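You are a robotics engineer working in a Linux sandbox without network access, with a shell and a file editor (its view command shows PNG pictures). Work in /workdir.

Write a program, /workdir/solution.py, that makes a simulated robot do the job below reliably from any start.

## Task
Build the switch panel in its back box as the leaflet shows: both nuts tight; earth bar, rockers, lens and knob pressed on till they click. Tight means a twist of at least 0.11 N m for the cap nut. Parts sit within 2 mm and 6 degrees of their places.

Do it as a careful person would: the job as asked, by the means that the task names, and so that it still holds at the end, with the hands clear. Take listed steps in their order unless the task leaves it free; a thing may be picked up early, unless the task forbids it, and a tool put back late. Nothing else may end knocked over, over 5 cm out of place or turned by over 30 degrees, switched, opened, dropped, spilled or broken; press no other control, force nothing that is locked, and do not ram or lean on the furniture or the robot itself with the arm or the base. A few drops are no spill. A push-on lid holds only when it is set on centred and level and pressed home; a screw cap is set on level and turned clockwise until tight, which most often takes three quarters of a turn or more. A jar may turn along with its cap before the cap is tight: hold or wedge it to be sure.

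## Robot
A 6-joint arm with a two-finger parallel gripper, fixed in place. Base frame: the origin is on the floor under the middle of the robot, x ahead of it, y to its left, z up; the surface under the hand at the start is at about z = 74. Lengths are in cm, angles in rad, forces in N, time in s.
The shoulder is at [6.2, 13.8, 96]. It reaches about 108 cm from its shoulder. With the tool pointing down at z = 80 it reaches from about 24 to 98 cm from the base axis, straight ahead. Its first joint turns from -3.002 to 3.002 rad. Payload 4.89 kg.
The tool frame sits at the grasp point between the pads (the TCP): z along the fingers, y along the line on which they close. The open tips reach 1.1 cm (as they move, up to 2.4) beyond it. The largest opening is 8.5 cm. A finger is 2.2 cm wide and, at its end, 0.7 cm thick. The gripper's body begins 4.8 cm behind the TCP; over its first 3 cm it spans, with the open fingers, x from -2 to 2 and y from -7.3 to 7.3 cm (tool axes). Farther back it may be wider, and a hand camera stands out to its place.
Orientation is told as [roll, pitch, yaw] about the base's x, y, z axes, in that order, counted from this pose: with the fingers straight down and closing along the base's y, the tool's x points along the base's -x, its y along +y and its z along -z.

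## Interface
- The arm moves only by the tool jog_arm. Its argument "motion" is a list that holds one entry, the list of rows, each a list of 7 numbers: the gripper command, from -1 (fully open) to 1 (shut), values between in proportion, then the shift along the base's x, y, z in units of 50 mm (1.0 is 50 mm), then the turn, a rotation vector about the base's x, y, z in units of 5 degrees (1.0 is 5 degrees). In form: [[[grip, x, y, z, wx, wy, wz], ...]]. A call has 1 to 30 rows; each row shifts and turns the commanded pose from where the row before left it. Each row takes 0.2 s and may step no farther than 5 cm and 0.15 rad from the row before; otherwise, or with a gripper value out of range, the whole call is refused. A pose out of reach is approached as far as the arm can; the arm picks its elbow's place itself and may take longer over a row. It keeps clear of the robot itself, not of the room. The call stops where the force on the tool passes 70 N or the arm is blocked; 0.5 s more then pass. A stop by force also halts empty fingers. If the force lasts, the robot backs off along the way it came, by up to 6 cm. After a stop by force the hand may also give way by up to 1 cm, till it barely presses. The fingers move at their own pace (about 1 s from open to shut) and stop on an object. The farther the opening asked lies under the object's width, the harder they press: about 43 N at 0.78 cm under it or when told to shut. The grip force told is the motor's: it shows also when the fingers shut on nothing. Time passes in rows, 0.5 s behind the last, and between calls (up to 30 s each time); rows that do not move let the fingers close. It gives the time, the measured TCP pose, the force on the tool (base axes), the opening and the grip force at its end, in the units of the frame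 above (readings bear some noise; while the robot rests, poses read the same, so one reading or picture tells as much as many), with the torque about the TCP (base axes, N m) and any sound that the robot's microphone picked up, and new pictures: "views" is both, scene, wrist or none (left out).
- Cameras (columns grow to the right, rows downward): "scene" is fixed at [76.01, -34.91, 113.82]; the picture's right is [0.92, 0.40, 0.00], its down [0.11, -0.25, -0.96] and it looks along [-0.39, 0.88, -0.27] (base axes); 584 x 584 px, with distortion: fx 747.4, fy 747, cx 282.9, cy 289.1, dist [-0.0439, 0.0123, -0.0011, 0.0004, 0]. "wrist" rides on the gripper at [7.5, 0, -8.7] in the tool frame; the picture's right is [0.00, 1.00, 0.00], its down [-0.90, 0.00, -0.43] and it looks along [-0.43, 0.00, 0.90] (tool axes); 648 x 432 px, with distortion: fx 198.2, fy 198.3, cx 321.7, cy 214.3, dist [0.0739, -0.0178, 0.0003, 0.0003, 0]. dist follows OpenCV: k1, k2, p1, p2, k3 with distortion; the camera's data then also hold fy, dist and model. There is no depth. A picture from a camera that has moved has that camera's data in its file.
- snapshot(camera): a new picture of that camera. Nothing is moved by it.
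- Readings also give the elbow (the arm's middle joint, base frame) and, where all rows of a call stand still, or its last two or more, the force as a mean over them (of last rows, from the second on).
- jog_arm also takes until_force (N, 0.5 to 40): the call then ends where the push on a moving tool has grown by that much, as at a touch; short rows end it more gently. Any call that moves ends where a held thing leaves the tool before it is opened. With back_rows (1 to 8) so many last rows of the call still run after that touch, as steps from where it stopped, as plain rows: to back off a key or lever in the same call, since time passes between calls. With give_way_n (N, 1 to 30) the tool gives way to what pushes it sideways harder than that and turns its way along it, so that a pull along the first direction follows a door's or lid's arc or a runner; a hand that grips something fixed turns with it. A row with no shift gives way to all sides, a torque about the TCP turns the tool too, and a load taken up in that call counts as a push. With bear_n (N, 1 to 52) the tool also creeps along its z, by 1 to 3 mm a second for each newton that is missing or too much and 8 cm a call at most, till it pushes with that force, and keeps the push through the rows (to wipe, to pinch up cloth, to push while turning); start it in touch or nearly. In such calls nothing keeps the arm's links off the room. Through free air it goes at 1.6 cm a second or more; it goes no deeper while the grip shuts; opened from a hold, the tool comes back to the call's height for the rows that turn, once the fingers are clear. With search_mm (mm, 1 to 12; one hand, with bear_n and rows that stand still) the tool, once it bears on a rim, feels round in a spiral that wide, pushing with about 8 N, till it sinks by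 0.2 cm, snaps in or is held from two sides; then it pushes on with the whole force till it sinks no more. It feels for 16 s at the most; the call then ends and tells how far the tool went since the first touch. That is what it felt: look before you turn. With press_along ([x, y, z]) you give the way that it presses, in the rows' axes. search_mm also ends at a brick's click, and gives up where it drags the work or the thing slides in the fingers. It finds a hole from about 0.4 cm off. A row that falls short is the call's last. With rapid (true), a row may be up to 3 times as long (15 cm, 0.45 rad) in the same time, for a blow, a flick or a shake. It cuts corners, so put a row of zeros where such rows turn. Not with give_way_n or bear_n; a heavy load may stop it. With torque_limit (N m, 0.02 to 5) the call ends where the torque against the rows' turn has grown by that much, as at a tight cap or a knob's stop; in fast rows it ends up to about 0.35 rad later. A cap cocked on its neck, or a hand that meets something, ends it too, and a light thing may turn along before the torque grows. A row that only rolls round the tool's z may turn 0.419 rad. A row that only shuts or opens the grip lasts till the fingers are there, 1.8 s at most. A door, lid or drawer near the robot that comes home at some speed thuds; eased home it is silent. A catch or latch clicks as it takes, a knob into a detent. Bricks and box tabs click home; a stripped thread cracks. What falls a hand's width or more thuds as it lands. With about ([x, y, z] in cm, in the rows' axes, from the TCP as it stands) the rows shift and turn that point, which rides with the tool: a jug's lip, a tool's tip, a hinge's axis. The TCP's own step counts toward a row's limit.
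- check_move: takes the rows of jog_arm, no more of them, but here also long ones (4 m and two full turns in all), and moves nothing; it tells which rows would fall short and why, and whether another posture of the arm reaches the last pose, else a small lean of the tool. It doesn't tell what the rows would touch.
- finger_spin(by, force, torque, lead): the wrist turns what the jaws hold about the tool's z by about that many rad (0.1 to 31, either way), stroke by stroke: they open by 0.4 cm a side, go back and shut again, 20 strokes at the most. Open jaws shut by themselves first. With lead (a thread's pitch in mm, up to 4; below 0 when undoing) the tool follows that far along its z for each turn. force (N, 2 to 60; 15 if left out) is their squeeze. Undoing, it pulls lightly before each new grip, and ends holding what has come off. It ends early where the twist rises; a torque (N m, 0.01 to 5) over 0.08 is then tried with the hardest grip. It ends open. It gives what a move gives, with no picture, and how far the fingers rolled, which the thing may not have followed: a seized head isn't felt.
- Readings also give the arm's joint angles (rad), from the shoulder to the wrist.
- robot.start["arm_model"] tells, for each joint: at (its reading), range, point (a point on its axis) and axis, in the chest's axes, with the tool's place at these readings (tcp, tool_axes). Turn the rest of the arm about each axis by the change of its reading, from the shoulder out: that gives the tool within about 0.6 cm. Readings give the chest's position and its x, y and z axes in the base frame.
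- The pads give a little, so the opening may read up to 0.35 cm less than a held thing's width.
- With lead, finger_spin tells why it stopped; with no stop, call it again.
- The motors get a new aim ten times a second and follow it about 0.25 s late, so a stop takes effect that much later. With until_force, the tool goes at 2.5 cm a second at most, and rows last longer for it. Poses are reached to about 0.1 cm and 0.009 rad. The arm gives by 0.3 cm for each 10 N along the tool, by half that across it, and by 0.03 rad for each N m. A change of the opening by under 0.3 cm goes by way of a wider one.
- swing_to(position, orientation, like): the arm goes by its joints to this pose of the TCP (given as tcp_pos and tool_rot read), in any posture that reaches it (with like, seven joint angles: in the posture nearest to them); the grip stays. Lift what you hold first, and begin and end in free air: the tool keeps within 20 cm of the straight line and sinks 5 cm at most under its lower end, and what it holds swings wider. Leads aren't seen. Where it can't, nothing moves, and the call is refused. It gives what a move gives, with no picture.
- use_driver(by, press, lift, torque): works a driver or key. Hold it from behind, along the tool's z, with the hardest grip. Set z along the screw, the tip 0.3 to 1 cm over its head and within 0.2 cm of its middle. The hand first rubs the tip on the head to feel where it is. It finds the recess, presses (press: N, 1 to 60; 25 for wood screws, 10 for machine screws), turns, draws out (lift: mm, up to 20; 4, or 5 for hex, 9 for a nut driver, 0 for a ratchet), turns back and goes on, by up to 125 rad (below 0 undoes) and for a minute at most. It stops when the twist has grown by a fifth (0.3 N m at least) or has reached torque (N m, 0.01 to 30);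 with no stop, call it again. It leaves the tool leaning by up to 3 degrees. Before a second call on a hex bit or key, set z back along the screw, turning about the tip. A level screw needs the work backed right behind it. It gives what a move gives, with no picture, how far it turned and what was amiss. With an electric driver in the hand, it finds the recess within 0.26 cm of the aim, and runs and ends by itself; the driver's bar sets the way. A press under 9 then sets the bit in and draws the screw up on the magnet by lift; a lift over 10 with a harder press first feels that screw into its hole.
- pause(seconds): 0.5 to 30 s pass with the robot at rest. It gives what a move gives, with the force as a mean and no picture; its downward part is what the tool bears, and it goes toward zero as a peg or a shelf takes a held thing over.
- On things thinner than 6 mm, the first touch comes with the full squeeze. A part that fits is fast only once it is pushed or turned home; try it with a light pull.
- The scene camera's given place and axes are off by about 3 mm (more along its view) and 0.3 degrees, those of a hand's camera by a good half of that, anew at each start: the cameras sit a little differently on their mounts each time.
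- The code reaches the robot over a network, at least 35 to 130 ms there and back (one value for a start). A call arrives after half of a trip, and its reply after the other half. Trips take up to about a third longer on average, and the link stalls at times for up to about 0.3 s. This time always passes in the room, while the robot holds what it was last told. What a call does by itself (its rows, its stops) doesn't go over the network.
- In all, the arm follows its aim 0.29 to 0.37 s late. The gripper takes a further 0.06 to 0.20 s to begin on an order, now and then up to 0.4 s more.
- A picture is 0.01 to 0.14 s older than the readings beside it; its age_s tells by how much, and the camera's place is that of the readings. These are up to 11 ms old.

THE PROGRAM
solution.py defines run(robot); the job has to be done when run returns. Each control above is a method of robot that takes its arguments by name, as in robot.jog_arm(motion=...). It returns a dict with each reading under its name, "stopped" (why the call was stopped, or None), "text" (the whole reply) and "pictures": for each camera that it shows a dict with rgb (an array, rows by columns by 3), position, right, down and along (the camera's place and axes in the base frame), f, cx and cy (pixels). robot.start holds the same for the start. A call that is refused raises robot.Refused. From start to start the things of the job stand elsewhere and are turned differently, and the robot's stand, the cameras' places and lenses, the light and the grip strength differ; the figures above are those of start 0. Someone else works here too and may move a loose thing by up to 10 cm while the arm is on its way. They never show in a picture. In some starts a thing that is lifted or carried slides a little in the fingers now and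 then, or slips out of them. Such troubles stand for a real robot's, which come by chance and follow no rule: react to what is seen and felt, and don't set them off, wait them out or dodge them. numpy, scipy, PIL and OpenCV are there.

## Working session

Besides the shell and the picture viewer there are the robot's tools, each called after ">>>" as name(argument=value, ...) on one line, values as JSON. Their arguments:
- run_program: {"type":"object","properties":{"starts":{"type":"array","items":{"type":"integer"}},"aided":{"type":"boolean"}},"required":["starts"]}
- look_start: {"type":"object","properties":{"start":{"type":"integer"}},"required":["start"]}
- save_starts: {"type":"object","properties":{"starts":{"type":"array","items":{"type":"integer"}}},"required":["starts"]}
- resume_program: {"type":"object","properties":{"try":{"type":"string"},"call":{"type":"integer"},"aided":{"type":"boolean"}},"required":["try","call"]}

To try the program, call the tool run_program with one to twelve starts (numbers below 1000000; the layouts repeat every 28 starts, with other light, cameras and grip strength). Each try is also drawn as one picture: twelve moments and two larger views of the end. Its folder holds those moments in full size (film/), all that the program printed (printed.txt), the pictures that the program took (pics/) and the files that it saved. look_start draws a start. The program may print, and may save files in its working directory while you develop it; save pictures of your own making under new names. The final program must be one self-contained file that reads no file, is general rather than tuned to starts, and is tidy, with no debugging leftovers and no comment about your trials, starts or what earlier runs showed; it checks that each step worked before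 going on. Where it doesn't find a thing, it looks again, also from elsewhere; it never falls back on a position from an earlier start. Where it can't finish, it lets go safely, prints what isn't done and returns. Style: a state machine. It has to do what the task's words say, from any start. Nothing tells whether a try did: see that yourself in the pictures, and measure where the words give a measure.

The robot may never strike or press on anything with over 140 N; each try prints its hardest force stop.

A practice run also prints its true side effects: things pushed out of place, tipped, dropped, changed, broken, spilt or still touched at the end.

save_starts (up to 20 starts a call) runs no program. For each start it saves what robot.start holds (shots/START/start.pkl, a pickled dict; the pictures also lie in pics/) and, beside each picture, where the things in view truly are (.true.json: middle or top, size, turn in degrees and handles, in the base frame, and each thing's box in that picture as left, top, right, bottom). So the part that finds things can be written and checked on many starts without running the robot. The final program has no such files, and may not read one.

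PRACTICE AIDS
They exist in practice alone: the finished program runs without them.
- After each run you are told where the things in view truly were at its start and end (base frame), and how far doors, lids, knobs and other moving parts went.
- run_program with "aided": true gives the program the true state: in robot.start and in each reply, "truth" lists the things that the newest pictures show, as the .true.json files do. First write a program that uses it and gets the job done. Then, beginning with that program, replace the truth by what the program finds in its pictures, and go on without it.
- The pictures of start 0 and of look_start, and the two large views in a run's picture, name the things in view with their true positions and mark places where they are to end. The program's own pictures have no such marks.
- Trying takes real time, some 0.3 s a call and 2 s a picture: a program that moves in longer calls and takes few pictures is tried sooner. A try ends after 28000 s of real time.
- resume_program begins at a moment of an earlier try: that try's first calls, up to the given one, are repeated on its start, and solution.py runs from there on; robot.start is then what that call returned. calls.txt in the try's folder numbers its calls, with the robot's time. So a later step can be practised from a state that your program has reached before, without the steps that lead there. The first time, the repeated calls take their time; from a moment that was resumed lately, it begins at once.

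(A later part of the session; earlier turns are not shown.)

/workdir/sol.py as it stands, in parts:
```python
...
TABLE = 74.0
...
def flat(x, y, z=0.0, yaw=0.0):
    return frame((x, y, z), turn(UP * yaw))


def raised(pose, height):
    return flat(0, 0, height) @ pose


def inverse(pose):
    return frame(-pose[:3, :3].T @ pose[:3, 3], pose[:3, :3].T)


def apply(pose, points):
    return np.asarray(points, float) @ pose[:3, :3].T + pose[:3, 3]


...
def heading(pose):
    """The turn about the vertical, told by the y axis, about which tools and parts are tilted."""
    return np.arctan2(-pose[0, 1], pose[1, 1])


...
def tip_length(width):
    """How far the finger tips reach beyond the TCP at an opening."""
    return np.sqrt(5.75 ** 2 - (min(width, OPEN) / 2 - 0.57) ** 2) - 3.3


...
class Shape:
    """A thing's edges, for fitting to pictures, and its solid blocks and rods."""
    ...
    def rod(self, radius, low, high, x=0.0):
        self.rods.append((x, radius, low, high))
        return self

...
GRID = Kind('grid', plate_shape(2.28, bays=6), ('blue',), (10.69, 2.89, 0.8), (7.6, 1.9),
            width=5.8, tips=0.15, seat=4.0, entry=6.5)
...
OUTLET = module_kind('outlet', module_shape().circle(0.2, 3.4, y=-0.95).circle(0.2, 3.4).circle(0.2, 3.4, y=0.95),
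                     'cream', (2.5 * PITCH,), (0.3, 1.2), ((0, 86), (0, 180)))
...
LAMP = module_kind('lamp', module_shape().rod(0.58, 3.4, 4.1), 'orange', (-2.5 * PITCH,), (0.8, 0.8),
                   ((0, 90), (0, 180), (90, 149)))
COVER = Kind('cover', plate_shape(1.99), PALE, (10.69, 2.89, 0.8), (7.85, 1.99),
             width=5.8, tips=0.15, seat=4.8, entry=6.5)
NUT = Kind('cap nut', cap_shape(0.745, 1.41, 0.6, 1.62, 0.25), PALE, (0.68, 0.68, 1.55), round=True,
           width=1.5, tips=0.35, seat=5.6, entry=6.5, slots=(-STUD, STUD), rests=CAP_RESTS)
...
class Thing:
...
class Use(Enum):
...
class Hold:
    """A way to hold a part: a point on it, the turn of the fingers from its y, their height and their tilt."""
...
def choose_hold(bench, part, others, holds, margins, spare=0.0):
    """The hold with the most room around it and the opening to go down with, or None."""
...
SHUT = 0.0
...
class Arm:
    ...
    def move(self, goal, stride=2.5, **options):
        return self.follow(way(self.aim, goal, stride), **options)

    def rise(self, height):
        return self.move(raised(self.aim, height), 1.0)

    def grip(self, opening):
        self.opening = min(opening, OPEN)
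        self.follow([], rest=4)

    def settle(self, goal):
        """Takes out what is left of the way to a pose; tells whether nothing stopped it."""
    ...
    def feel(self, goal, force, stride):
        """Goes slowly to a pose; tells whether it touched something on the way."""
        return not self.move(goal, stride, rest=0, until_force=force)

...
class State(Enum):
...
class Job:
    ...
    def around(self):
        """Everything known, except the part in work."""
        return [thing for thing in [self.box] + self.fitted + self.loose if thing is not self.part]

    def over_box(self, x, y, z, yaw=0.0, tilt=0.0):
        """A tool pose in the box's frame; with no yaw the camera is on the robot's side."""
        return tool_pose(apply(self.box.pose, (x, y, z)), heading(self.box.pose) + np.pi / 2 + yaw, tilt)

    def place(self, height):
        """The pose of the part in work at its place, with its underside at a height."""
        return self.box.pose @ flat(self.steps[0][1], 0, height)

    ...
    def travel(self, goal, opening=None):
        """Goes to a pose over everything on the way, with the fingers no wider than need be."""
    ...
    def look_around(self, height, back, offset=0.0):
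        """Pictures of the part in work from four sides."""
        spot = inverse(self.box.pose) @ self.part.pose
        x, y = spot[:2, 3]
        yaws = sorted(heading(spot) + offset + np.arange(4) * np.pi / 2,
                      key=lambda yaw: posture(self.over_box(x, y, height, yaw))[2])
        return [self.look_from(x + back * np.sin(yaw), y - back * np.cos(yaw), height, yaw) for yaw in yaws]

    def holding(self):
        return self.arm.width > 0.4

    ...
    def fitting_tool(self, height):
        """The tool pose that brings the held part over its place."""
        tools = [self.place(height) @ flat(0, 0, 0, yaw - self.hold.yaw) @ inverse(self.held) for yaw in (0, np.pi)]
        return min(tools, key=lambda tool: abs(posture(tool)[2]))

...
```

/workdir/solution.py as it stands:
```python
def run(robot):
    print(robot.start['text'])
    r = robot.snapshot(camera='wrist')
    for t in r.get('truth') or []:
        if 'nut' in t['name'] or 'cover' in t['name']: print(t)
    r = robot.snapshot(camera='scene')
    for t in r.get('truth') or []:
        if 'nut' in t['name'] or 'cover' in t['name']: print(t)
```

```bash
cd /workdir; cp safe_026.py solution.py; python3 - <<'EOF'
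import glob
for f in sorted(glob.glob('runs/026_*/calls.txt')):
    L=[l.split() for l in open(f)]
    L=[(int(l[0]),float(l[1]),l[3]) for l in L if len(l)>=4 and l[0].isdigit()]
    out=[]
    for i,l in enumerate(L):
        if l[2]=='finger_spin' and all(x[2]!='finger_spin' for x in L[i-4:i]):
            out.append(' '.join('%s%.1f'%(L[j][2][0],L[j][1]-L[j-1][1]) for j in range(i-5,i+1)))
    print(f[5:17],' | '.join(out))
EOF
grep -h -A6 "cap nut @" runs/024_*/printed.txt | grep -E "touch|searched|held" | awk '{print $1,$2,$3,$4,$5}' | paste - - | head -30
```

```text
026_start224 j3.2 j1.9 s0.1 j1.4 j2.4 f43.0 | j3.9 j1.8 s0.0 j1.5 j2.3 f51.2
026_start225 j1.7 s0.0 j1.4 j1.6 j8.6 f43.4 | j4.3 j1.6 s0.1 j1.3 j2.1 f50.0
026_start226 j1.7 s0.2 j1.4 j2.2 j11.8 f41.5 | j3.9 j1.7 s0.2 j1.4 j2.2 f50.4
026_start227 j5.4 j1.8 s0.0 j1.5 j2.1 f44.7 | j4.8 j1.6 s0.0 j1.5 j2.4 f52.7
026_start228 j4.6 j1.8 s0.2 j1.6 j2.3 f43.3 | j4.1 j1.8 s0.1 j1.6 j2.2 f19.3
026_start229 j1.7 j1.5 j1.6 j1.4 j2.5 f43.5 | j4.0 j1.8 s0.1 j1.5 j2.4 f52.8
026_start230 j5.2 j1.7 s0.1 j1.4 j2.3 f43.9 | j1.9 s0.1 j1.7 j1.3 j2.5 f52.4
026_start231 j4.9 j1.7 s0.1 j1.4 j2.6 f42.9 | j1.7 s0.1 j1.4 j2.0 j11.5 f52.4
026_start232 j4.4 j1.7 s0.2 j1.5 j2.3 f42.0 | j4.2 j1.7 s0.1 j1.5 j2.7 f50.3
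026_start233 j5.7 j1.7 s0.1 j1.5 j2.2 f43.7 | j4.5 j1.7 s0.1 j1.5 j2.5 f53.7
026_start234 j1.6 j1.6 j1.3 j2.1 j6.5 f43.7 | j1.6 s0.0 j1.5 j2.2 j7.6 f43.6
026_start235 j4.7 j1.7 s0.1 j1.4 j2.6 f42.2 | j1.4 s0.1 j1.7 j1.2 j2.3 f41.7
held 0.03 0.78 left 1.94	touch left 0.46 off [-0.02
held 0.08 0.69 left 1.87	touch left 0.49 off [-0.07
held -0.01 0.77 left 1.97	touch left 0.55 off [-0.03
held -0.05 0.91 left 1.79	touch left 0.47 off [
held -0.00 0.66 left 1.94	touch left 0.52 off [-0.08
held 0.00 0.72 left 1.97	touch left 0.50 off [0.01
held -0.06 0.90 left 1.86	touch left 0.52 off [-0.01
held -0.00 0.91 left 1.95	touch left 0.49 off [-0.09
held 0.05 0.94 left 1.97	touch left 0.58 off [
held -0.08 0.94 left 1.91	touch left 0.51 off [
held 0.06 0.69 left 1.99	touch left 0.50 off [
held -0.07 0.97 left 1.97	touch left 0.49 off [
held 0.02 0.41 left 1.83	touch left 0.49 off [-0.01
held -0.04 0.59 left 1.92	touch left 0.53 off [-0.01
held 0.01 0.91 left 1.90	touch left 0.48 off [-0.01
held 0.00 0.88 left 1.91	touch left 0.47 off [-0.
held -0.06 0.59 left 1.93	touch left 0.55 off [-0.07
held -0.20 0.62 left 1.95	touch left 0.86 off [-0.01
[288] stopped in row 8:	searched left 0.85 off [-0.06
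held 0.05 0.75 left 1.94	touch left 0.50 off [-0.07
held -0.00 0.75 left 1.77	touch left 0.49 off [-0.02
held -0.05 0.88 left 1.97	touch left 0.50 off [
held 0.07 0.84 left 1.91	touch left 0.50 off [-0.02
held -0.06 0.91 left 1.93	touch left 0.48 off [-0.01
held 0.01 0.50 left 1.86	touch left 0.50 off [
held 0.04 0.81 left 1.93	touch left 0.68 off [-0.02
[305] stopped in row 8:	searched left 0.46 off [-0.05
```

View /workdir/runs/026_start228/film.png

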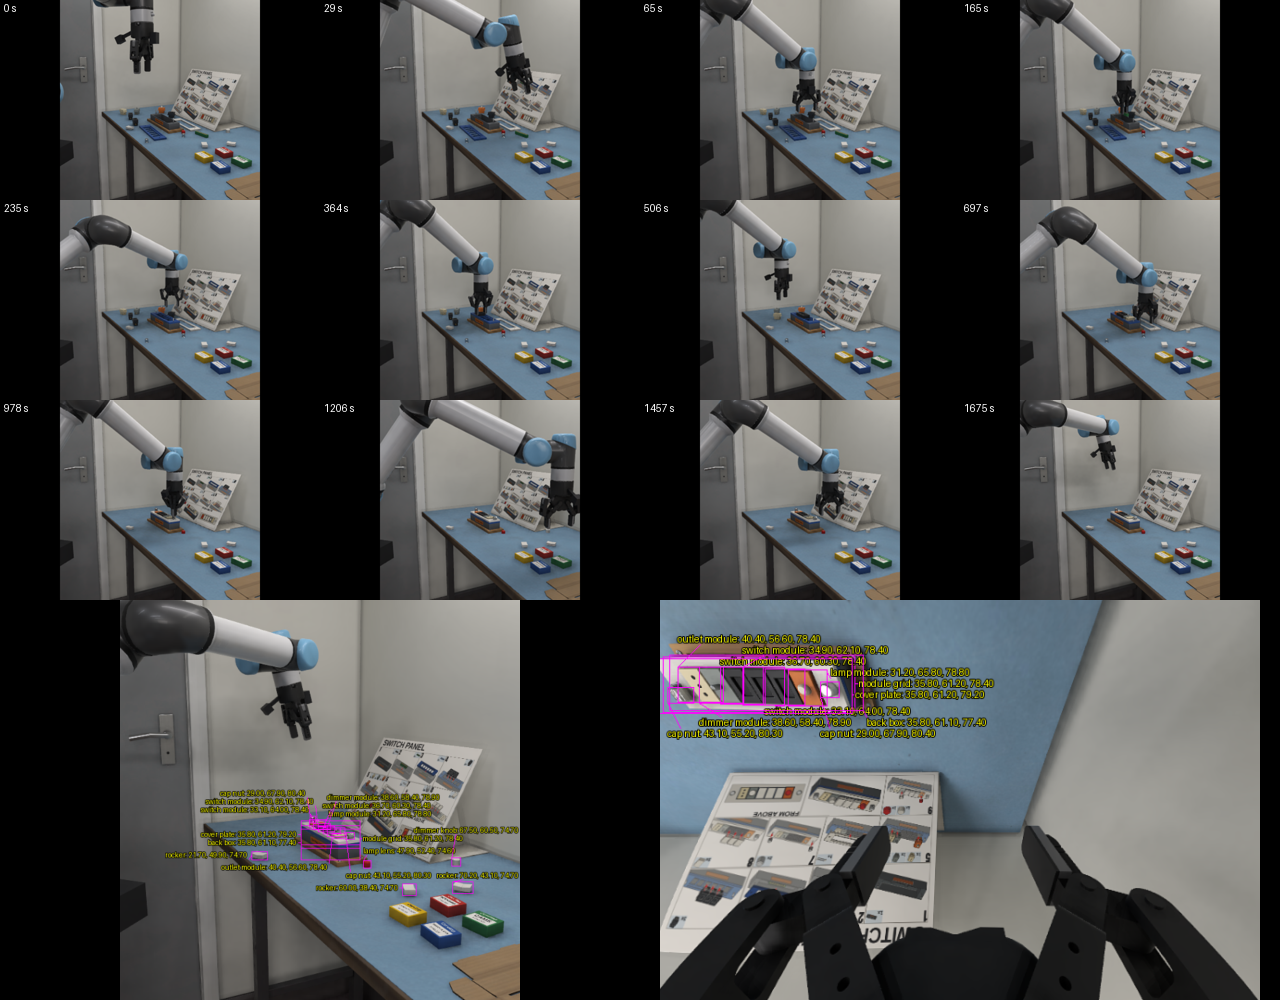

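```bash
cd /workdir; for b in 017 018 019 020 021 022 023 024 025 026; do for d in runs/${b}_*; do f=$d/printed.txt; inj=$(grep -c '^DROP' $f); sl=$(grep -c 'slipped out' $f); res=$(grep -E 'Not fitted|panel is built' $f | cut -c1-40); echo "${d#runs/} inj$inj slips$sl $res"; done | awk '{ if ($0 ~ /built/) {ok++; s=s" "substr($1,10)"("substr($2,4)"/"substr($3,6)")"} else bad=bad"\n    "$0 } END {print "batch '$b' ok " ok ":" s bad}'; done; nproc; free -g | head -2
```

```text
batch 017 ok :
    017_start41 inj0 slips0 
    017_start46 inj0 slips1 
    017_start56 inj0 slips1 
    017_start58 inj0 slips0 
    017_start59 inj0 slips2 
    017_start61 inj0 slips0 
    017_start64 inj0 slips0 
    017_start70 inj0 slips0 
batch 018 ok 9: 35(0/0) 44(0/0) 55(0/0) 61(0/2) 64(0/0) 71(0/0) 75(0/1) 76(0/0) 78(0/0)
    018_start58 inj0 slips0 Not fitted: switch, outlet, dimmer, lamp
    018_start59 inj0 slips0 Not fitted: cap nut, rocker, rocker, roc
    018_start70 inj0 slips0 Not fitted: lamp, cover, cap nut, cap nu
batch 019 ok 5: 58(5/5) 59(5/6) 80(5/5) 81(5/5) 82(5/6)
    019_start70 inj1 slips2 Not fitted: earth bar, grid, switch, swi
    019_start79 inj2 slips3 Not fitted: cap nut, cap nut, rocker, ro
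    019_start83 inj3 slips3 Not fitted: outlet, dimmer, lamp, cover,
    019_start84 inj1 slips1 Not fitted: switch, outlet, dimmer, lamp
    019_start85 inj3 slips3 Not fitted: lamp, cover, cap nut, cap nu
    019_start86 inj1 slips1 Not fitted: switch, outlet, dimmer, lamp
    019_start88 inj2 slips2 Not fitted: cap nut, rocker, rocker, roc
batch 020 ok :
    020_start87 inj1 slips1 Not fitted: earth bar, grid, switch, swi
    020_start89 inj2 slips2 Not fitted: grid, switch, switch, switch
    020_start90 inj3 slips3 Not fitted: switch, outlet, dimmer, lamp
    020_start91 inj1 slips1 Not fitted: earth bar, grid, switch, swi
    020_start92 inj2 slips2 Not fitted: grid, switch, switch, switch
    020_start93 inj1 slips1 Not fitted: earth bar, grid, switch, swi
    020_start94 inj1 slips1 Not fitted: earth bar, grid, switch, swi
    020_start95 inj2 slips2 Not fitted: grid, switch, switch, switch
    020_start96 inj1 slips1 Not fitted: earth bar, grid, switch, swi
    020_start97 inj2 slips2 Not fitted: grid, switch, switch, switch
batch 021 ok 12: 100(0/0) 101(0/0) 102(0/0) 103(0/0) 104(0/0) 105(0/0) 106(0/2) 107(0/1) 108(0/0) 109(0/1) 98(0/0) 99(0/0)
batch 022 ok 9: 111(2/2) 112(2/4) 113(1/4) 114(2/2) 115(2/2) 116(2/3) 117(2/2) 118(2/3) 121(2/2)
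    022_start110 inj1 slips2 Not fitted: switch, switch, switch, outl
    022_start119 inj2 slips2 Not fitted: lamp, cover, cap nut, cap nu
    022_start120 inj1 slips2 Not fitted: dimmer, lamp, cover, cap nut
batch 023 ok 5: 126(3/4) 127(3/3) 130(3/3) 131(3/3) 133(3/3)
    023_start122 inj0 slips1 Not fitted: switch, outlet, dimmer, lamp
    023_start123 inj1 slips2 Not fitted: cap nut, cap nut, rocker, ro
    023_start124 inj0 slips0 Not fitted: earth bar, grid, switch, swi
    023_start125 inj1 slips1 Not fitted: cover, cap nut, cap nut, roc
    023_start128 inj2 slips2 Not fitted: cap nut, cap nut, rocker, ro
    023_start129 inj3 slips3 Not fitted: knob, lens.
    023_start132 inj1 slips1 Not fitted: lamp, cover, cap nut, cap nu
batch 024 ok 12: 200(0/0) 201(0/0) 202(0/0) 203(0/0) 204(0/0) 205(0/0) 206(0/0) 207(0/0) 208(0/0) 209(0/0) 210(0/0) 211(0/0)
batch 025 ok 10: 212(3/3) 213(3/3) 214(3/3) 215(3/3) 216(3/3) 217(3/3) 218(3/3) 219(3/6) 220(3/3) 223(3/3)
    025_start221 inj1 slips2 Not fitted: earth bar, grid, switch, swi
    025_start222 inj3 slips3 Not fitted: cap nut, rocker, rocker, roc
batch 026 ok 11: 224(0/2) 225(0/0) 226(0/0) 227(0/1) 229(0/0) 230(0/0) 231(0/0) 232(0/3) 233(0/0) 234(0/0) 235(0/0)
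    026_start228 inj0 slips3 Not fitted: cap nut, rocker, rocker, roc
2
               total        used        free      shared  buff/cache   available
Mem:               3           0           3           0           0           3
```

```bash
cd /workdir; cat src/a_head.py; cat dev.py; ls tmp | tr '\n' ' '; ls -d runs/*/pics 2>/dev/null | head; du -sh runs shots
```

```text
"""Builds the switch panel in its back box, part by part, as the leaflet shows.

Lengths are in cm, angles in rad, forces in N. Poses are 4 x 4 matrices in the base frame.
A part's own frame has its origin in the middle of its underside and z up.
"""
import re
from collections import Counter
from copy import copy
from dataclasses import dataclass, replace
from enum import Enum, auto
from functools import lru_cache
from itertools import product

import cv2
import numpy as np
from scipy import ndimage
from scipy.spatial.transform import Rotation

TABLE = 74.0
UP = np.array([0.0, 0.0, 1.0])


# ---------------------------------------------------------------- geometry

def turn(vector):
    return Rotation.from_rotvec(vector).as_matrix()


def turn_between(start, end):
    return Rotation.from_matrix(end[:3, :3] @ start[:3, :3].T).as_rotvec()


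def frame(position=(0, 0, 0), rotation=np.eye(3)):
    pose = np.eye(4)
    pose[:3, :3], pose[:3, 3] = rotation, position
    return pose


def flat(x, y, z=0.0, yaw=0.0):
    return frame((x, y, z), turn(UP * yaw))


def raised(pose, height):
    return flat(0, 0, height) @ pose


def inverse(pose):
    return frame(-pose[:3, :3].T @ pose[:3, 3], pose[:3, :3].T)


def apply(pose, points):
    return np.asarray(points, float) @ pose[:3, :3].T + pose[:3, 3]


def nudge(step):
    """The pose of a small shift (first three numbers) and turn (last three)."""
    return frame(step[:3], turn(step[3:6]))


def heading(pose):
    """The turn about the vertical, told by the y axis, about which tools and parts are tilted."""
    return np.arctan2(-pose[0, 1], pose[1, 1])


def apart(one, other):
    return np.linalg.norm(one[:2, 3] - other[:2, 3])


def wrap(angle, period=2 * np.pi):
    return (angle + period / 2) % period - period / 2


def block(half_x, half_y, low, high, x=0.0, y=0.0):
    return [[x - half_x, y - half_y, low], [x + half_x, y + half_y, high]]


def corners(low, high):
    return np.array(list(product(*zip(low, high))))


def crosses(blocks, points, eye, margin=0.0):
    """Which of the sight lines from the points to the eye pass through a block."""
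    way = eye - points
    way = np.where(abs(way) < 1e-9, 1e-9, way)
    hit = np.zeros(len(points), bool)
    for low, high in np.asarray(blocks, float).reshape(-1, 2, 3):
        a, b = (low - margin - points) / way, (high + margin - points) / way
        hit |= np.minimum(a, b).max(1).clip(0) < np.maximum(a, b).min(1).clip(None, 1)
    return hit


# ---------------------------------------------------------------- the hand

OPEN = 8.5
HAND_DOWN = np.diag([-1.0, 1.0, -1.0])
# A finger from its tip up: half width, thickness, and from where to where.
FINGER = ((1.1, 0.8, 0.0, 0.5), (1.1, 1.45, 0.5, 3.0), (1.95, 2.2, 3.0, 3.9), (1.95, 3.2, 3.9, 11.0))


def tool_pose(position, yaw, tilt=0.0):
    """Fingers down, closing along the turned y; a tilt swings them toward the turned x."""
    return frame(position, turn(UP * yaw) @ turn([0, -tilt, 0]) @ HAND_DOWN)


def tip_length(width):
    """How far the finger tips reach beyond the TCP at an opening."""
    return np.sqrt(5.75 ** 2 - (min(width, OPEN) / 2 - 0.57) ** 2) - 3.3


def finger_blocks(width):
    """The fingers and their links as blocks in the tool frame."""
    tip, half = tip_length(width), min(width, OPEN) / 2
    slices = [(wide, half + thick, tip - back, tip - front) for wide, thick, front, back in FINGER]
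    swing = 0.7 - np.arcsin((half - 0.57) / 5.75)
    knuckle = np.array([3.8 + 3.18 * np.cos(swing - 0.13), 3.18 * np.sin(swing - 0.13) - 8.35])
    link = np.linspace((half + 3.2, tip - 4.7), knuckle + (0, 0.4), 5)
    slices += [(1.2, max(near[0], far[0]), min(far[1], knuckle[1]) - 0.8, near[1]) for near, far in zip(link, link[1:])]
    return [block(2.0, 3.8, -9.0, -4.8)] + [block(wide, (out - half) / 2, back, front, y=side * (out + half) / 2)
                                            for side, (wide, out, back, front) in product((-1, 1), slices)]


BODY_BLOCKS = [block(3.8, 3.8, -30.5, -7.8),              # palm and wrist
               block(3.2, 1.6, -12.5, -7.9, x=6.7),       # camera
               block(1.6, 2.0, -11.7, -7.5, x=-5.1)]      # cable box


def skin(blocks, spacing):
    """Points spread over the faces of blocks."""
    points = []
    for low, high in np.array(blocks):
        lines = [np.linspace(a, b, 1 + int(np.ceil((b - a) / spacing))) for a, b in zip(low, high)]
        grid = np.stack(np.meshgrid(*lines), -1).reshape(-1, 3)
        points.append(grid[(np.isclose(grid, low) | np.isclose(grid, high)).any(1)])
    return np.vstack(points)


@lru_cache(maxsize=None)
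def hand_points(*widths):
    """Points on the hand, in the tool frame, with the fingers at each of these openings."""
    return np.vstack([skin(BODY_BLOCKS, 1.5)] + [skin(finger_blocks(width), 0.6) for width in set(widths)])


SHOULDER = np.array([6.1, 0.0, 96.0])
WRIST_POINTS = skin([block(8.0, 4.0, -4.0, 4.0, x=-7.5)], 2.0)


def wrist_frame(tool):
    """The pose of the link behind the hand: its x points to the hand, its y along the axes of the arm's big joints."""
    wrist = tool[:3, 3] - 24.2 * tool[:3, 2]
    x, y = (wrist - SHOULDER)[:2]
    first = np.arctan2(y, x) - np.arcsin(13.35 / max(np.hypot(x, y), 13.4))
    side = np.array([-np.sin(first), np.cos(first), 0.0])
    link = np.cross(tool[:3, 2], side)
    link /= np.linalg.norm(link)
    return frame(wrist, np.c_[link, side, np.cross(link, side)])


def posture(tool):
    """How far the arm is stretched at a tool pose, and the angles of its first and last joints."""
    wrist = wrist_frame(tool)
    link, side = wrist[:3, :2].T
    return (np.linalg.norm(apply(wrist, (-10, -13.35, 0)) - SHOULDER), np.arctan2(-side[0], side[1]),
            np.arctan2(link @ tool[:3, 1], -link @ tool[:3, 0]))


def with_wrist(tool, points):
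    """Points of the tool frame and points on the link behind the hand, in the base frame."""
    return np.vstack([apply(tool, points), apply(wrist_frame(tool), WRIST_POINTS)])


def reachable(tool, spare=0.0):
    stretch, _, last = posture(tool)
    return 22 < stretch < 81.1 - spare and abs(last) < 3.0 - 0.1 * spare


def way(start, goal, stride=2.5):
    """Tool poses along a straight line, turning the way round that the last joint allows."""
    (_, first, last), (_, first_then, last_then) = posture(start), posture(goal)
    yaw = wrap(heading(goal) - heading(start))
    yaw += 2 * np.pi * np.round((first_then - first - last_then + last - yaw) / (2 * np.pi))
    lean = Rotation.from_matrix(start[:3, :3].T @ turn(-UP * yaw) @ goal[:3, :3]).as_rotvec()
    shift = goal[:3, 3] - start[:3, 3]
    count = int(max(np.linalg.norm(shift) / stride, (abs(yaw) + np.linalg.norm(lean)) / 0.14)) + 1
    return [frame(start[:3, 3] + share * shift, turn(UP * yaw * share) @ start[:3, :3] @ turn(lean * share))
            for share in np.arange(1, count + 1) / count]

import json,glob,pickle,cv2,numpy as np,time
import sol
from sol import *
from tools_mont import mont
CAM_IN_TOOL=None
def pic(f):
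    d=json.load(open(f+'.json')); d['rgb']=cv2.imread(f+'.png')[...,::-1].copy(); return d
def mount_nominal(s):
    st=pickle.load(open('shots/%d/start.pkl'%(s%28),'rb')); v=View(st['pictures']['wrist'])
    T=frame(st['tcp_pos'],Rotation.from_euler('xyz',st['tool_rot']).as_matrix()@HAND_DOWN); return inverse(T)@v.given
def view(f,s,width=8.5,mount=np.eye(4)):
    v=View(pic(f),None,width,mount); v.tool=v.given@inverse(mount_nominal(s)); return v
def survey_files(s): return [f[:-4] for f in sorted(glob.glob('runs/008_start%d/pics/*_wrist.png'%s))][1:]
SS=(2,3,5,8,14,15,19,20,22,23,25,26)
NAMES={'dimmer module':DIMMER,'earth bar':BAR,'lamp module':LAMP,'rocker':ROCKER,'switch module':SWITCH,'lamp lens':LENS,'cap nut':NUT,'outlet module':OUTLET,'dimmer knob':KNOB,'module grid':GRID,'cover plate':COVER}
def things(T): return [Thing(NAMES[t['name']],flat(*t['centre'][:2],t['foot_top_z'][0],np.radians(t['yaw']))) for t in T]
def truth(s):
    out=[]
    for c in ('scene','wrist'):
        T=json.load(open('shots/%d/pics/000_%s.true.json'%(s,c))); T=T if isinstance(T,list) else T['things']
        for t in things(T):
            if not any(apart(t.pose,o.pose)<.2 for o in out): out.append(t)
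    return out
PAL=dict(bench=(90,140,190),white=(255,255,255),cream=(255,240,120),grey=(130,130,130),black=(0,0,0),blue=(0,0,255),orange=(255,130,0),red=(255,0,0),green=(0,180,0),brass=(150,255,0),wood=(140,80,20))
def labels(v):
    o=sum(v.colour(n)[...,None]*np.array(c) for n,c in PAL.items())+(1-v.colour(*PAL))[...,None].clip(0)*np.array((255,0,255))
    return o[...,::-1].clip(0,255).astype(np.uint8)
def bgr(v): return v.image[...,::-1].astype(np.uint8).copy()
KINDS={k.name:k for k in LEAFLET+(BOX,)}
def log(run):
    L=pickle.load(open('runs/%s/log.pkl'%run,'rb'))
    F=sorted(glob.glob('runs/%s/pics/*_wrist.png'%run),key=lambda f:int(f.split('/')[-1].split('_')[0]))[1:]
    if len(F)!=len(L): print('pics',len(F),'log',len(L))
    for e,f in zip(L,F): e['run']=run; e['f']=f[:-4]
    return L
TINT={}
def run_tint(run):
    if run not in TINT:
        F=sorted(glob.glob('runs/%s/pics/*_wrist.png'%run),key=lambda f:int(f.split('/')[-1].split('_')[0]))
        v=View(pic(F[1][:-4])); v.colour('bench'); TINT[run]=v.tint
    return TINT[run]
def lview(e): return View(pic(e['f']),e['tool'],e['width'],e['mount'],e['tint'] if 'tint' in e else run_tint(e['run']))
def vkind(n,i): return KINDS[n] if i is None else lying(KINDS[n])[i]
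def lknown(e): return [Thing(vkind(n,i),p) for (n,p),i in zip(e['known'],e.get('lies',[None]*99))]
def lbench(L):
    S=[e for e in L if e['state']=='survey'][:6]; V=[lview(e) for e in S]; e=next(e for e in L if e['state']=='approach')
    for v in V: v.pose=v.given@L[-1]['mount']
    return Bench(L[-1]['box'],V,lknown(e)+[Thing(KINDS[e['part'][0]],e['part'][1])],[])
def crop(v,kind,pose,half=60,sc=3,text='',also=None,lab=False):
    im=cv2.resize(labels(v) if lab else (255*(bgr(v)/255.)**.75).astype(np.uint8),None,fx=sc,fy=sc,interpolation=cv2.INTER_CUBIC)
    for ps,col in ((also,(0,255,0)),(pose,(0,0,255))):
        if ps is None: continue
        W=apply(ps,kind.shape.edges(apply(inverse(ps),v.eye))[0]); P=v.project(W[v.shows(W)])
        for q in P: cv2.circle(im,tuple(((q+.5)*sc).astype(int).tolist()),1,col,-1)
    h=half*sc; c=(v.project(apply(pose,(0,0,kind.face[2]/2)))*sc).astype(int).clip(h,np.array(im.shape[1::-1])-h); im=im[c[1]-h:c[1]+h,c[0]-h:c[0]+h].copy()
    cv2.putText(im,text,(3,14),0,.5,(0,255,255),1); return im
def dd(a,b):
    d=inverse(a)@b; return '%s %s'%(d[:3,3].round(2),np.degrees(Rotation.from_matrix(d[:3,:3]).as_rotvec()).round(1))
np.set_printoptions(suppress=True,linewidth=200)
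def true_of(e,kind,near):
    T=[t for t in (e['truth'] or []) if NAMES.get(t['name']) is kind]
    return min(T,key=lambda t:np.linalg.norm(np.array(t['centre'])-near),default=None)
def tline(e,k,p):
    c=apply(p,(0,0,k.height/2)); t=true_of(e,k,c)
    if not t: return 'no truth'
    return 'true d%s yaw%+.0f tilt %s'%((p[:3,:3].T@(np.array(t['centre'])-c)).round(2),np.degrees(wrap(np.radians(t['yaw'])-heading(p),np.pi)),t['tilt'])
ON_BENCH=(0,1,5)
_B={}
def mview(e):
    if e['run'] not in _B: _B[e['run']]=lbench(log(e['run']))
    return _B[e['run']].mark(lview(e))
B.pkl P.pkl P1.pkl b1.py b2.py b3.py cal1.py cal2.py cal3.py col.py crop.py cv.py d2.sh dropper.py dropper2.py dropper3.py dropper4.py drops.py e21.py e22.py e23.py e24.py e25.py e26.py e27.py e28.py e29.py ed.py exp1.py l1.py lay.py leaf.py lf.py lump_020_start87.pkl lump_020_start89.pkl lump_020_start90.pkl lump_020_start91.pkl lump_020_start92.pkl lump_020_start93.pkl lump_020_start94.pkl lump_020_start95.pkl lump_020_start96.pkl lump_020_start97.pkl lump_022_start110.pkl lump_022_start111.pkl lump_022_start112.pkl lump_022_start113.pkl lump_022_start114.pkl lump_022_start115.pkl lump_022_start116.pkl lump_022_start117.pkl lump_022_start118.pkl lump_022_start119.pkl lump_022_start120.pkl lump_022_start121.pkl lump_023_start122.pkl lump_023_start123.pkl lump_023_start124.pkl lump_023_start125.pkl lump_023_start126.pkl lump_023_start127.pkl lump_023_start128.pkl lump_023_start129.pkl lump_023_start130.pkl lump_023_start131.pkl lump_023_start132.pkl lump_023_start133.pkl lump_new.txt lump_old.txt lumpdata.py m.png m41.png m55.png mos.py mount_020_start87.pkl mount_020_start89.pkl mount_020_start90.pkl mount_020_start91.pkl mount_020_start92.pkl mount_020_start93.pkl mount_020_start94.pkl mount_020_start95.pkl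 mount_020_start96.pkl mount_020_start97.pkl mount_021_start100.pkl mount_021_start101.pkl mount_021_start102.pkl mount_021_start103.pkl mount_021_start104.pkl mount_021_start105.pkl mount_021_start106.pkl mount_021_start107.pkl mount_021_start108.pkl mount_021_start109.pkl mount_021_start98.pkl mount_021_start99.pkl mount_022_start110.pkl mount_022_start111.pkl mount_022_start112.pkl mount_022_start113.pkl mount_022_start114.pkl mount_022_start115.pkl mount_022_start116.pkl mount_022_start117.pkl mount_022_start118.pkl mount_022_start119.pkl mount_022_start120.pkl mount_022_start121.pkl mount_023_start122.pkl mount_023_start123.pkl mount_023_start124.pkl mount_023_start125.pkl mount_023_start126.pkl mount_023_start127.pkl mount_023_start128.pkl mount_023_start129.pkl mount_023_start130.pkl mount_023_start131.pkl mount_023_start132.pkl mount_023_start133.pkl nut2.py nutdata.py o1 o2 p1.py p2.py p3.py p4.py p5.py p6.py p7.py p8.py pfit.py rec.pkl rec.py rec2.py rec3.py rests17.pkl s1.py s2.out s2.py s3.py short.sh show.py sl.py sl2.pkl sl2.py sl3.py sl4.py sol_s2.py st.py sv.py t1.py t10.py t11.py t12.py t13.py t14.py t15.py t16.py t17.py t18.py t19.py t2.py t20.py t21.py t22.py t23.py t24.py t25.py t3.py t4.py t5.py t6.py t7.py t8.py t9.py tipdata.py tipper.py x2.py runs/002_start1/pics
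runs/027_start228/pics
218M	runs
227M	shots
```

```bash
cd /workdir; cp -r src src_v23_base; cat > tmp/nutdrop.py <<'EOF'

class Trial(Dev):
    cut = False
    def choose(s):
        if not s.cut:
            s.cut = True; s.rng = np.random.default_rng(int(s.overview.image.sum()))
            s.steps = [st for st in s.steps if st[0] in (GRID, OUTLET, LAMP, COVER, NUT)]
        return super().choose()
    def true_nut(s, near):
        T = [t for t in s.robot.truth or [] if t['name'] == 'cap nut']
        t = min(T, key=lambda t: np.linalg.norm(np.array(t['centre']) - near), default=None)
        return t if t and np.linalg.norm(np.array(t['centre']) - near) < 14 else None
    def carry(s):
        if s.part.kind is not NUT: return super().carry()
        arm, rng, slot = s.arm, s.rng, s.steps[0][1]
        if not s.travel(s.fitting_tool(7.5)): return State.GIVE_UP
        tips = .35
        for k in range(4):
            a = rng.uniform(0, 2 * np.pi); r = rng.uniform(.3, 1.3) if k < 3 else 0
            x, y = slot + r * np.cos(a) * .6, r * np.sin(a)
            if k == 3: x, y = (slot + np.sign(slot) * 2.2, rng.uniform(-2, 2)) if rng.random() < .5 else (slot + rng.uniform(-2, 1) * np.sign(slot), rng.choice([-1, 1]) * 3.8)
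            tool = s.over_box(x, y, (6.62 if k < 3 else 4.3) + tips + tip_length(1.5), rng.uniform(-1, 1) if k < 3 else (np.pi / 2 * (abs(y) < 3) + np.pi / 2))
            if k == 3: tool = raised(tool, 1.5)
            arm.move(raised(tool, .8), 1.0); arm.feel(tool, 3, .25); arm.grip(3.0); s.held = None; arm.rise(3)
            s.part.pose = s.place(5.6); s.now = 'nutdata'
            s.look_around(14, 4); t = s.true_nut(s.place(6)[:3, 3])
            if t is None: print('gone'); break
            c = np.array(t['centre']); loc = apply(inverse(s.box.pose), c)
            print('NUT', k, loc.round(2), t['tilt'], t['foot_top_z'])
            s.part.pose = flat(*c[:2], TABLE, heading(s.box.pose)); s.now = 'nutclose'
            s.look_around(max(loc[2] + 4.3, 9), 2, np.pi / 4)
            if k == 3 or loc[2] < 5.5: break
            if np.hypot(loc[0] - slot, loc[1]) < .2:
                tool = s.over_box(slot, 0, 6.5 + tip_length(1.5)); opening = 2.5
            else:
                ball = replace(NUT, shape=Shape().rod(.8, 0, 1.5), righted=NUT, vague=True)
                th = Thing(ball, flat(*c[:2], c[2] - .75))
                ch = choose_hold(s.bench, th, s.around(), [Hold(Use.MOVE, 1.6, tp, yaw=yw, slack=.2) for tp in (.2, .45, .65) for yw in np.arange(24) * np.pi / 12], (.3, .1))
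                if not ch: print('no hold'); break
                tool, opening = ch[0].tool(th.pose), ch[1]; tips = ch[0].tips
            s.travel(raised(tool, 2.5), opening); arm.settle(raised(tool, 2.5)); hit = arm.feel(tool, 4, .25); arm.grip(SHUT)
            print('regrip', hit, arm.width)
            if not s.holding(): arm.grip(3); arm.rise(3); break
            arm.rise(1.6)
        t = s.true_nut(s.place(6)[:3, 3])
        s.loose.remove(s.part); s.steps.pop(0); s.tries.clear(); s.part = None
        return State.CHOOSE
EOF
cat src/[a-z]_*.py > sol.py; cat sol.py hook.py tmp/nutdrop.py > solution.py; python3 -c "import solution"
```

```text
(no output)
```

>>> run_program(starts=[200,201,202,203,204,205], aided=true)

```text
start 200: the program ran to its end; ended at 551 s after 261 calls; force stops 0; side effects: none; picture: runs/028_start200/film.png
truly, at the start (base frame, cm): module grid middle [33.8, 48.3, 74.4], turned -49.0 degrees; lamp module middle [26.0, 86.5, 76.1], turned -83.0 degrees; switch module middle [35.0, 77.2, 75.7], turned -84.0 degrees; switch module middle [21.2, 57.3, 75.7], turned -144.0 degrees; switch module middle [14.1, 67.1, 75.7], turned 27.0 degrees; dimmer module middle [12.8, 78.8, 76.2], turned 2.0 degrees; outlet module middle [5.3, 75.3, 75.7], turned 63.0 degrees; cover plate middle [45.5, 65.7, 74.4], turned -47.0 degrees; earth bar middle [56.6, 51.5, 74.7], turned 145.0 degrees; cap nut middle [49.2, 47.5, 74.8], turned -57.0 degrees; cap nut middle [36.2, 35.7, 74.8], turned -170.0 degrees; rocker middle [21.7, 49.9, 74.7], turned 76.0 degrees; rocker middle [60.0, 38.4, 74.7], turned -162.0 degrees; rocker middle [70.1, 43.1, 74.7], turned 81.0 degrees; lamp lens middle [47.9, 52.4, 74.6],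 turned 124.0 degrees; dimmer knob middle [67.4, 60.5, 74.7], turned -129.0 degrees
truly, at the end (base frame, cm): module grid middle [35.7, 61.2, 78.4], turned -45.0 degrees; lamp module middle [31.1, 65.8, 78.8], turned -45.0 degrees; switch module middle [35.0, 77.2, 75.7], turned -84.0 degrees; switch module middle [21.2, 57.3, 75.7], turned -144.0 degrees; switch module middle [14.1, 67.1, 75.7], turned 27.0 degrees; dimmer module middle [12.8, 78.8, 76.2], turned 2.0 degrees; outlet module middle [40.3, 56.6, 78.4], turned 135.0 degrees; cover plate middle [35.7, 61.2, 79.2], turned -45.0 degrees; earth bar middle [56.6, 51.5, 74.7], turned 145.0 degrees; cap nut middle [29.4, 66.7, 80.6], turned -144.0 degrees; cap nut middle [50.0, 47.9, 74.7], turned 7.0 degrees; rocker middle [21.7, 49.9, 74.7], turned 76.0 degrees; rocker middle [60.0, 38.4, 74.7], turned -162.0 degrees; rocker middle [70.1, 43.1, 74.7], turned 81.0 degrees; lamp lens middle [48.8, 51.4, 74.6], turned 117.0 degrees; dimmer knob middle [67.4, 60.5, 74.7], turned -129.0 degrees

  [259] choose -> WITHDRAW
  [261] withdraw -> DONE
The panel is built.
                                                                                                                                                                                                                                                                                                                                                                                                                                                                                                                                                                                                                                                                                                                                                                                                                                                                                                                                                                                                                                                                                                                                                                                                                                                                                                    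                                                                                                                                                                                                                                                                                                                                                                                                                                                                                                                                                                                                                                                                                                                                                                                                                                                                                                                                                                                                                                                                                                                                                                                            
calls 261 real 659 cpu 34

start 201: the program ran to its end; ended at 350 s after 170 calls; force stops 0; side effects: none; picture: runs/028_start201/film.png
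truly, at the start (base frame, cm): module grid middle [42.6, 54.4, 74.4], turned -45.0 degrees; lamp module middle [23.2, 78.7, 76.1], turned 178.0 degrees; switch module middle [27.6, 72.5, 75.7], turned 37.0 degrees; switch module middle [39.8, 95.7, 75.7], turned -30.0 degrees; switch module middle [45.1, 77.9, 75.7], turned 74.0 degrees; dimmer module middle [41.3, 86.1, 76.2], turned -21.0 degrees; outlet module middle [30.7, 64.9, 75.7], turned 140.0 degrees; cover plate middle [57.7, 67.9, 74.4], turned -40.0 degrees; earth bar middle [67.8, 46.3, 74.7], turned 158.0 degrees; cap nut middle [40.8, 44.5, 74.8], turned 14.0 degrees; cap nut middle [59.8, 41.2, 74.8], turned 66.0 degrees; rocker middle [69.7, 30.6, 74.7], turned -19.0 degrees; rocker middle [66.4, 37.8, 74.7], turned 137.0 degrees; rocker middle [83.4, 47.3, 74.7], turned -142.0 degrees; lamp lens middle [62.9, 52.0, 74.6], turned -141.0 degrees; dimmer knob middle [50.4, 35.5, 74.7], turned 38.0 degrees
truly, at the end (base frame, cm): module grid middle [49.9, 61.3, 78.4], turned -45.0 degrees; lamp module middle [45.3, 65.9, 78.8], turned -45.0 degrees; switch module middle [27.6, 72.5, 75.7], turned 37.0 degrees; switch module middle [39.8, 95.7, 75.7], turned -30.0 degrees; switch module middle [45.1, 77.9, 75.7], turned 74.0 degrees; dimmer module middle [41.3, 86.1, 76.2], turned -21.0 degrees; outlet module middle [54.5, 56.8, 78.4], turned -45.0 degrees; cover plate middle [49.9, 61.3, 79.2], turned -45.0 degrees; earth bar middle [67.8, 46.3, 74.7], turned 158.0 degrees; cap nut middle [54.6, 48.0, 74.7], turned -97.0 degrees; cap nut middle [44.4, 68.2, 80.3], turned 99.0 degrees; rocker middle [69.7, 30.6, 74.7], turned -19.0 degrees; rocker middle [66.4, 37.8, 74.7], turned 137.0 degrees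; rocker middle [83.4, 47.3, 74.7], turned -142.0 degrees; lamp lens middle [62.9, 52.0, 74.6], turned -141.0 degrees; dimmer knob middle [50.4, 35.5, 74.7], turned 38.0 degrees
[]
  [167] carry -> GIVE_UP
  [170] give_up -> DONE
Not fitted: cap nut.
                                                                                                                                                                                                                                                                                                                                                                                                                                                                                                                                                                                                                                                                                                                                                                                                                                                                                                                                                                                                                                                                                                                                                                                                                                                                                                                                                                                                                                                                                                                                                                                                                                                                                                                                                                                                                                                                                                                                                                                                                                                                                                                                                                                                                                     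                                                                                                                                                                                                                                                           
calls 170 real 474 cpu 23

start 202: the program ran to its end; ended at 598 s after 294 calls; force stops 0; side effects: none; picture: runs/028_start202/film.png
truly, at the start (base frame, cm): module grid middle [41.7, 60.1, 74.4], turned -44.0 degrees; lamp module middle [28.3, 86.5, 76.1], turned 130.0 degrees; switch module middle [32.3, 74.1, 75.7], turned 69.0 degrees; switch module middle [33.2, 58.9, 75.7], turned -28.0 degrees; switch module middle [26.0, 79.5, 75.7], turned -128.0 degrees; dimmer module middle [19.7, 85.4, 76.2], turned 167.0 degrees; outlet module middle [30.9, 94.5, 75.7], turned -84.0 degrees; cover plate middle [54.7, 77.6, 74.4], turned -46.0 degrees; earth bar middle [83.9, 53.7, 74.7], turned 64.0 degrees; cap nut middle [63.0, 42.0, 74.8], turned 17.0 degrees; cap nut middle [60.8, 55.8, 74.8], turned -111.0 degrees; rocker middle [71.4, 58.6, 74.7], turned -99.0 degrees; rocker middle [55.7, 50.5, 74.7], turned 127.0 degrees; rocker middle [52.9, 45.9, 74.7], turned -114.0 degrees; lamp lens middle [75.1, 50.4, 74.6], turned -73.0 degrees; dimmer knob middle [65.8, 37.5, 74.7], turned 55.0 degrees
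truly, at the end (base frame, cm): module grid middle [49.9, 68.2, 78.4], turned -45.0 degrees; lamp module middle [45.3, 72.8, 78.8], turned 135.0 degrees; switch module middle [32.3, 74.1, 75.7], turned 69.0 degrees; switch module middle [33.2, 58.9, 75.7], turned -28.0 degrees; switch module middle [26.0, 79.5, 75.7], turned -128.0 degrees; dimmer module middle [19.7, 85.4, 76.2], turned 167.0 degrees; outlet module middle [54.5, 63.7, 78.4], turned 135.0 degrees; cover plate middle [49.9, 68.2, 79.2], turned -45.0 degrees; earth bar middle [83.9, 53.7, 74.7], turned 64.0 degrees; cap nut middle [42.3, 73.7, 80.4], turned -47.0 degrees; cap nut middle [60.6, 62.7, 76.0], turned -25.0 degrees; rocker middle [71.4, 58.6, 74.7], turned -99.0 degrees; rocker middle [55.7, 50.5, 74.7], turned 127.0 degrees; rocker middle [52.9, 45.9, 74.7], turned -114.0 degrees; lamp lens middle [75.1, 50.4, 74.6], turned -73.0 degrees; dimmer knob middle [65.8, 37.5, 74.7], turned 55.0 degrees

  [294] choose -> WITHDRAW
  [294] withdraw -> DONE
The panel is built.
                                                                                                                                                                                                                                                                                                                                                                                                                                                                                                                                                                                                                                                                                                                                                                                                                                                                                                                                                                                                                                                                                                                                                                                                                                                                                                                                                                                      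                                                                                                                                                                                                                                                                                                                                                                                                                                                                                                                                                                                                                                                                                                                                                                                                                                                                                                                                                                                                                                                                                                          
calls 294 real 730 cpu 26

start 203: the program ran to its end; ended at 625 s after 318 calls; force stops 0; side effects: none; picture: runs/028_start203/film.png
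truly, at the start (base frame, cm): module grid middle [45.0, 56.9, 74.4], turned -42.0 degrees; lamp module middle [45.6, 83.1, 76.1], turned -75.0 degrees; switch module middle [34.2, 75.0, 75.7], turned 157.0 degrees; switch module middle [39.1, 89.8, 75.7], turned -52.0 degrees; switch module middle [25.0, 73.8, 75.7], turned -59.0 degrees; dimmer module middle [29.0, 79.1, 76.2], turned -16.0 degrees; outlet module middle [32.3, 67.5, 75.7], turned -53.0 degrees; cover plate middle [60.3, 71.5, 74.4], turned -46.0 degrees; earth bar middle [77.1, 41.6, 74.7], turned -150.0 degrees; cap nut middle [72.2, 43.6, 74.8], turned 177.0 degrees; cap nut middle [55.1, 42.7, 74.8], turned -61.0 degrees; rocker middle [71.9, 52.5, 74.7], turned 171.0 degrees; rocker middle [70.0, 36.6, 74.7], turned -121.0 degrees; rocker middle [65.6, 49.5, 74.7], turned 76.0 degrees; lamp lens middle [33.8, 56.3, 74.6], turned -81.0 degrees; dimmer knob middle [46.6, 46.3, 74.7], turned 127.0 degrees
truly, at the end (base frame, cm): module grid middle [53.3, 64.7, 78.4], turned -45.0 degrees; lamp module middle [48.7, 69.3, 78.8], turned -45.0 degrees; switch module middle [34.2, 75.0, 75.7], turned 157.0 degrees; switch module middle [39.1, 89.8, 75.7], turned -52.0 degrees; switch module middle [25.0, 73.8, 75.7], turned -59.0 degrees; dimmer module middle [29.0, 79.1, 76.2], turned -16.0 degrees; outlet module middle [57.9, 60.1, 78.4], turned 135.0 degrees; cover plate middle [53.4, 64.6, 79.2], turned 135.0 degrees; earth bar middle [77.1, 41.6, 74.7], turned -150.0 degrees; cap nut middle [67.1, 65.1, 74.7], turned 158.0 degrees; cap nut middle [47.7, 70.7, 80.6], turned 6.0 degrees; rocker middle [71.9, 52.5, 74.7], turned 171.0 degrees; rocker middle [70.0, 36.6, 74.7], turned -121.0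 degrees; rocker middle [65.6, 49.5, 74.7], turned 76.0 degrees; lamp lens middle [33.8, 56.3, 74.6], turned -81.0 degrees; dimmer knob middle [46.6, 46.3, 74.7], turned 127.0 degrees

  [316] choose -> WITHDRAW
  [318] withdraw -> DONE
The panel is built.
                                                                                                                                                                                                                                                                                                                                                                                                                                                                                                                                                                                                                                                                                                                                                                                                                                                                                                                                                                                                                                                                                                                                                                                                                                                                                                                                                                                                                                                                                                                                                                                                                                                                                                                                                                                                                                                                                                                                                                                                                                                                                                                                                                                                                               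                                                                                                                                                                                                                                                                 
calls 318 real 730 cpu 25

start 204: the program ran to its end; ended at 597 s after 297 calls; force stops 0; side effects: none; picture: runs/028_start204/film.png
truly, at the start (base frame, cm): module grid middle [42.0, 47.1, 74.4], turned -58.0 degrees; lamp module middle [16.6, 65.9, 76.1], turned -49.0 degrees; switch module middle [31.7, 95.8, 75.7], turned -79.0 degrees; switch module middle [24.7, 73.4, 75.7], turned -33.0 degrees; switch module middle [29.9, 59.1, 75.7], turned 52.0 degrees; dimmer module middle [36.6, 80.8, 76.2], turned -169.0 degrees; outlet module middle [32.0, 87.6, 75.7], turned -127.0 degrees; cover plate middle [49.8, 68.0, 74.4], turned -50.0 degrees; earth bar middle [62.1, 50.3, 74.7], turned 101.0 degrees; cap nut middle [62.0, 60.1, 74.8], turned -175.0 degrees; cap nut middle [67.8, 35.8, 74.8], turned 138.0 degrees; rocker middle [75.7, 42.8, 74.7], turned 139.0 degrees; rocker middle [48.9, 31.4, 74.7], turned 40.0 degrees; rocker middle [63.8, 42.2, 74.7], turned 85.0 degrees; lamp lens middle [54.2, 37.3, 74.6], turned -109.0 degrees; dimmer knob middle [62.2, 31.9, 74.7], turned -122.0 degrees
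truly, at the end (base frame, cm): module grid middle [42.8, 61.2, 78.4], turned -45.0 degrees; lamp module middle [38.2, 65.8, 78.8], turned -45.0 degrees; switch module middle [31.7, 95.8, 75.7], turned -79.0 degrees; switch module middle [24.7, 73.4, 75.7], turned -33.0 degrees; switch module middle [29.9, 59.1, 75.7], turned 52.0 degrees; dimmer module middle [36.6, 80.8, 76.2], turned -169.0 degrees; outlet module middle [47.4, 56.6, 78.4], turned 135.0 degrees; cover plate middle [42.8, 61.2, 79.2], turned -45.0 degrees; earth bar middle [62.1, 50.3, 74.7], turned 101.0 degrees; cap nut middle [35.3, 67.1, 80.4], turned -122.0 degrees; cap nut middle [46.9, 51.7, 76.0], turned -99.0 degrees; rocker middle [75.7, 42.8, 74.7], turned 139.0 degrees; rocker middle [48.9, 31.4, 74.7], turned 40.0 degrees; rocker middle [63.8, 42.2, 74.7], turned 85.0 degrees; lamp lens middle [54.2, 37.3, 74.6], turned -109.0 degrees; dimmer knob middle [62.2, 31.9, 74.7], turned -122.0 degrees

  [295] choose -> WITHDRAW
  [297] withdraw -> DONE
The panel is built.
                                                                                                                                                                                                                                                                                                                                                                                                                                                                                                                                                                                                                                                                                                                                                                                                                                                                                                                                                                                                                                                                                                                                                                                                                                                                                                                                                                                    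                                                                                                                                                                                                                                                                                                                                                                                                                                                                                                                                                                                                                                                                                                                                                                                                                                                                                                                                                                                                                                                                                                            
calls 297 real 650 cpu 24

start 205: the program ran to its end; ended at 538 s after 267 calls; force stops 0; side effects: none; picture: runs/028_start205/film.png
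truly, at the start (base frame, cm): module grid middle [40.2, 57.1, 74.4], turned -48.0 degrees; lamp module middle [24.1, 73.6, 76.1], turned 75.0 degrees; switch module middle [39.9, 82.1, 75.7], turned -84.0 degrees; switch module middle [29.9, 83.8, 75.7], turned -162.0 degrees; switch module middle [38.1, 93.3, 75.7], turned -100.0 degrees; dimmer module middle [13.9, 75.1, 76.2], turned -1.0 degrees; outlet module middle [26.6, 59.1, 75.7], turned 42.0 degrees; cover plate middle [53.4, 72.5, 74.4], turned -48.0 degrees; earth bar middle [57.9, 48.8, 74.7], turned -22.0 degrees; cap nut middle [77.6, 49.7, 74.8], turned 167.0 degrees; cap nut middle [34.7, 49.6, 74.8], turned -177.0 degrees; rocker middle [69.0, 53.6, 74.7], turned -154.0 degrees; rocker middle [64.3, 51.0, 74.7], turned -50.0 degrees; rocker middle [65.0, 44.5, 74.7], turned 173.0 degrees; lamp lens middle [61.4, 38.8, 74.6], turned 32.0 degrees; dimmer knob middle [60.0, 54.5, 74.7], turned 15.0 degrees
truly, at the end (base frame, cm): module grid middle [46.2, 64.8, 78.4], turned -45.0 degrees; lamp module middle [41.7, 69.4, 78.8], turned 135.0 degrees; switch module middle [39.9, 82.1, 75.7], turned -84.0 degrees; switch module middle [29.9, 83.8, 75.7], turned -162.0 degrees; switch module middle [38.1, 93.3, 75.7], turned -100.0 degrees; dimmer module middle [13.9, 75.1, 76.2], turned -1.0 degrees; outlet module middle [50.8, 60.1, 78.4], turned -45.0 degrees; cover plate middle [46.3, 64.7, 79.2], turned -45.0 degrees; earth bar middle [57.9, 48.8, 74.7], turned -22.0 degrees; cap nut middle [39.1, 70.6, 80.4], turned 160.0 degrees; cap nut middle [53.1, 51.7, 74.7], turned -110.0 degrees; rocker middle [69.0, 53.6, 74.7], turned -154.0 degrees; rocker middle [64.3, 51.0, 74.7], turned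 -50.0 degrees; rocker middle [65.0, 44.5, 74.7], turned 173.0 degrees; lamp lens middle [61.4, 38.8, 74.6], turned 32.0 degrees; dimmer knob middle [60.0, 54.5, 74.7], turned 15.0 degrees

  [265] choose -> WITHDRAW
  [267] withdraw -> DONE
The panel is built.
                                                                                                                                                                                                                                                                                                                                                                                                                                                                                                                                                                                                                                                                                                                                                                                                                                                                                                                                                                                                                                                                                                                                                                                                                                                                                                                                                                                                                                                                                                                                                                                                                                                                                                                                                                                                                                                                                                                                                                                                                                                                                                                                                                                                                          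                                                                                                                                                                                                                                                                      
calls 267 real 607 cpu 28
```

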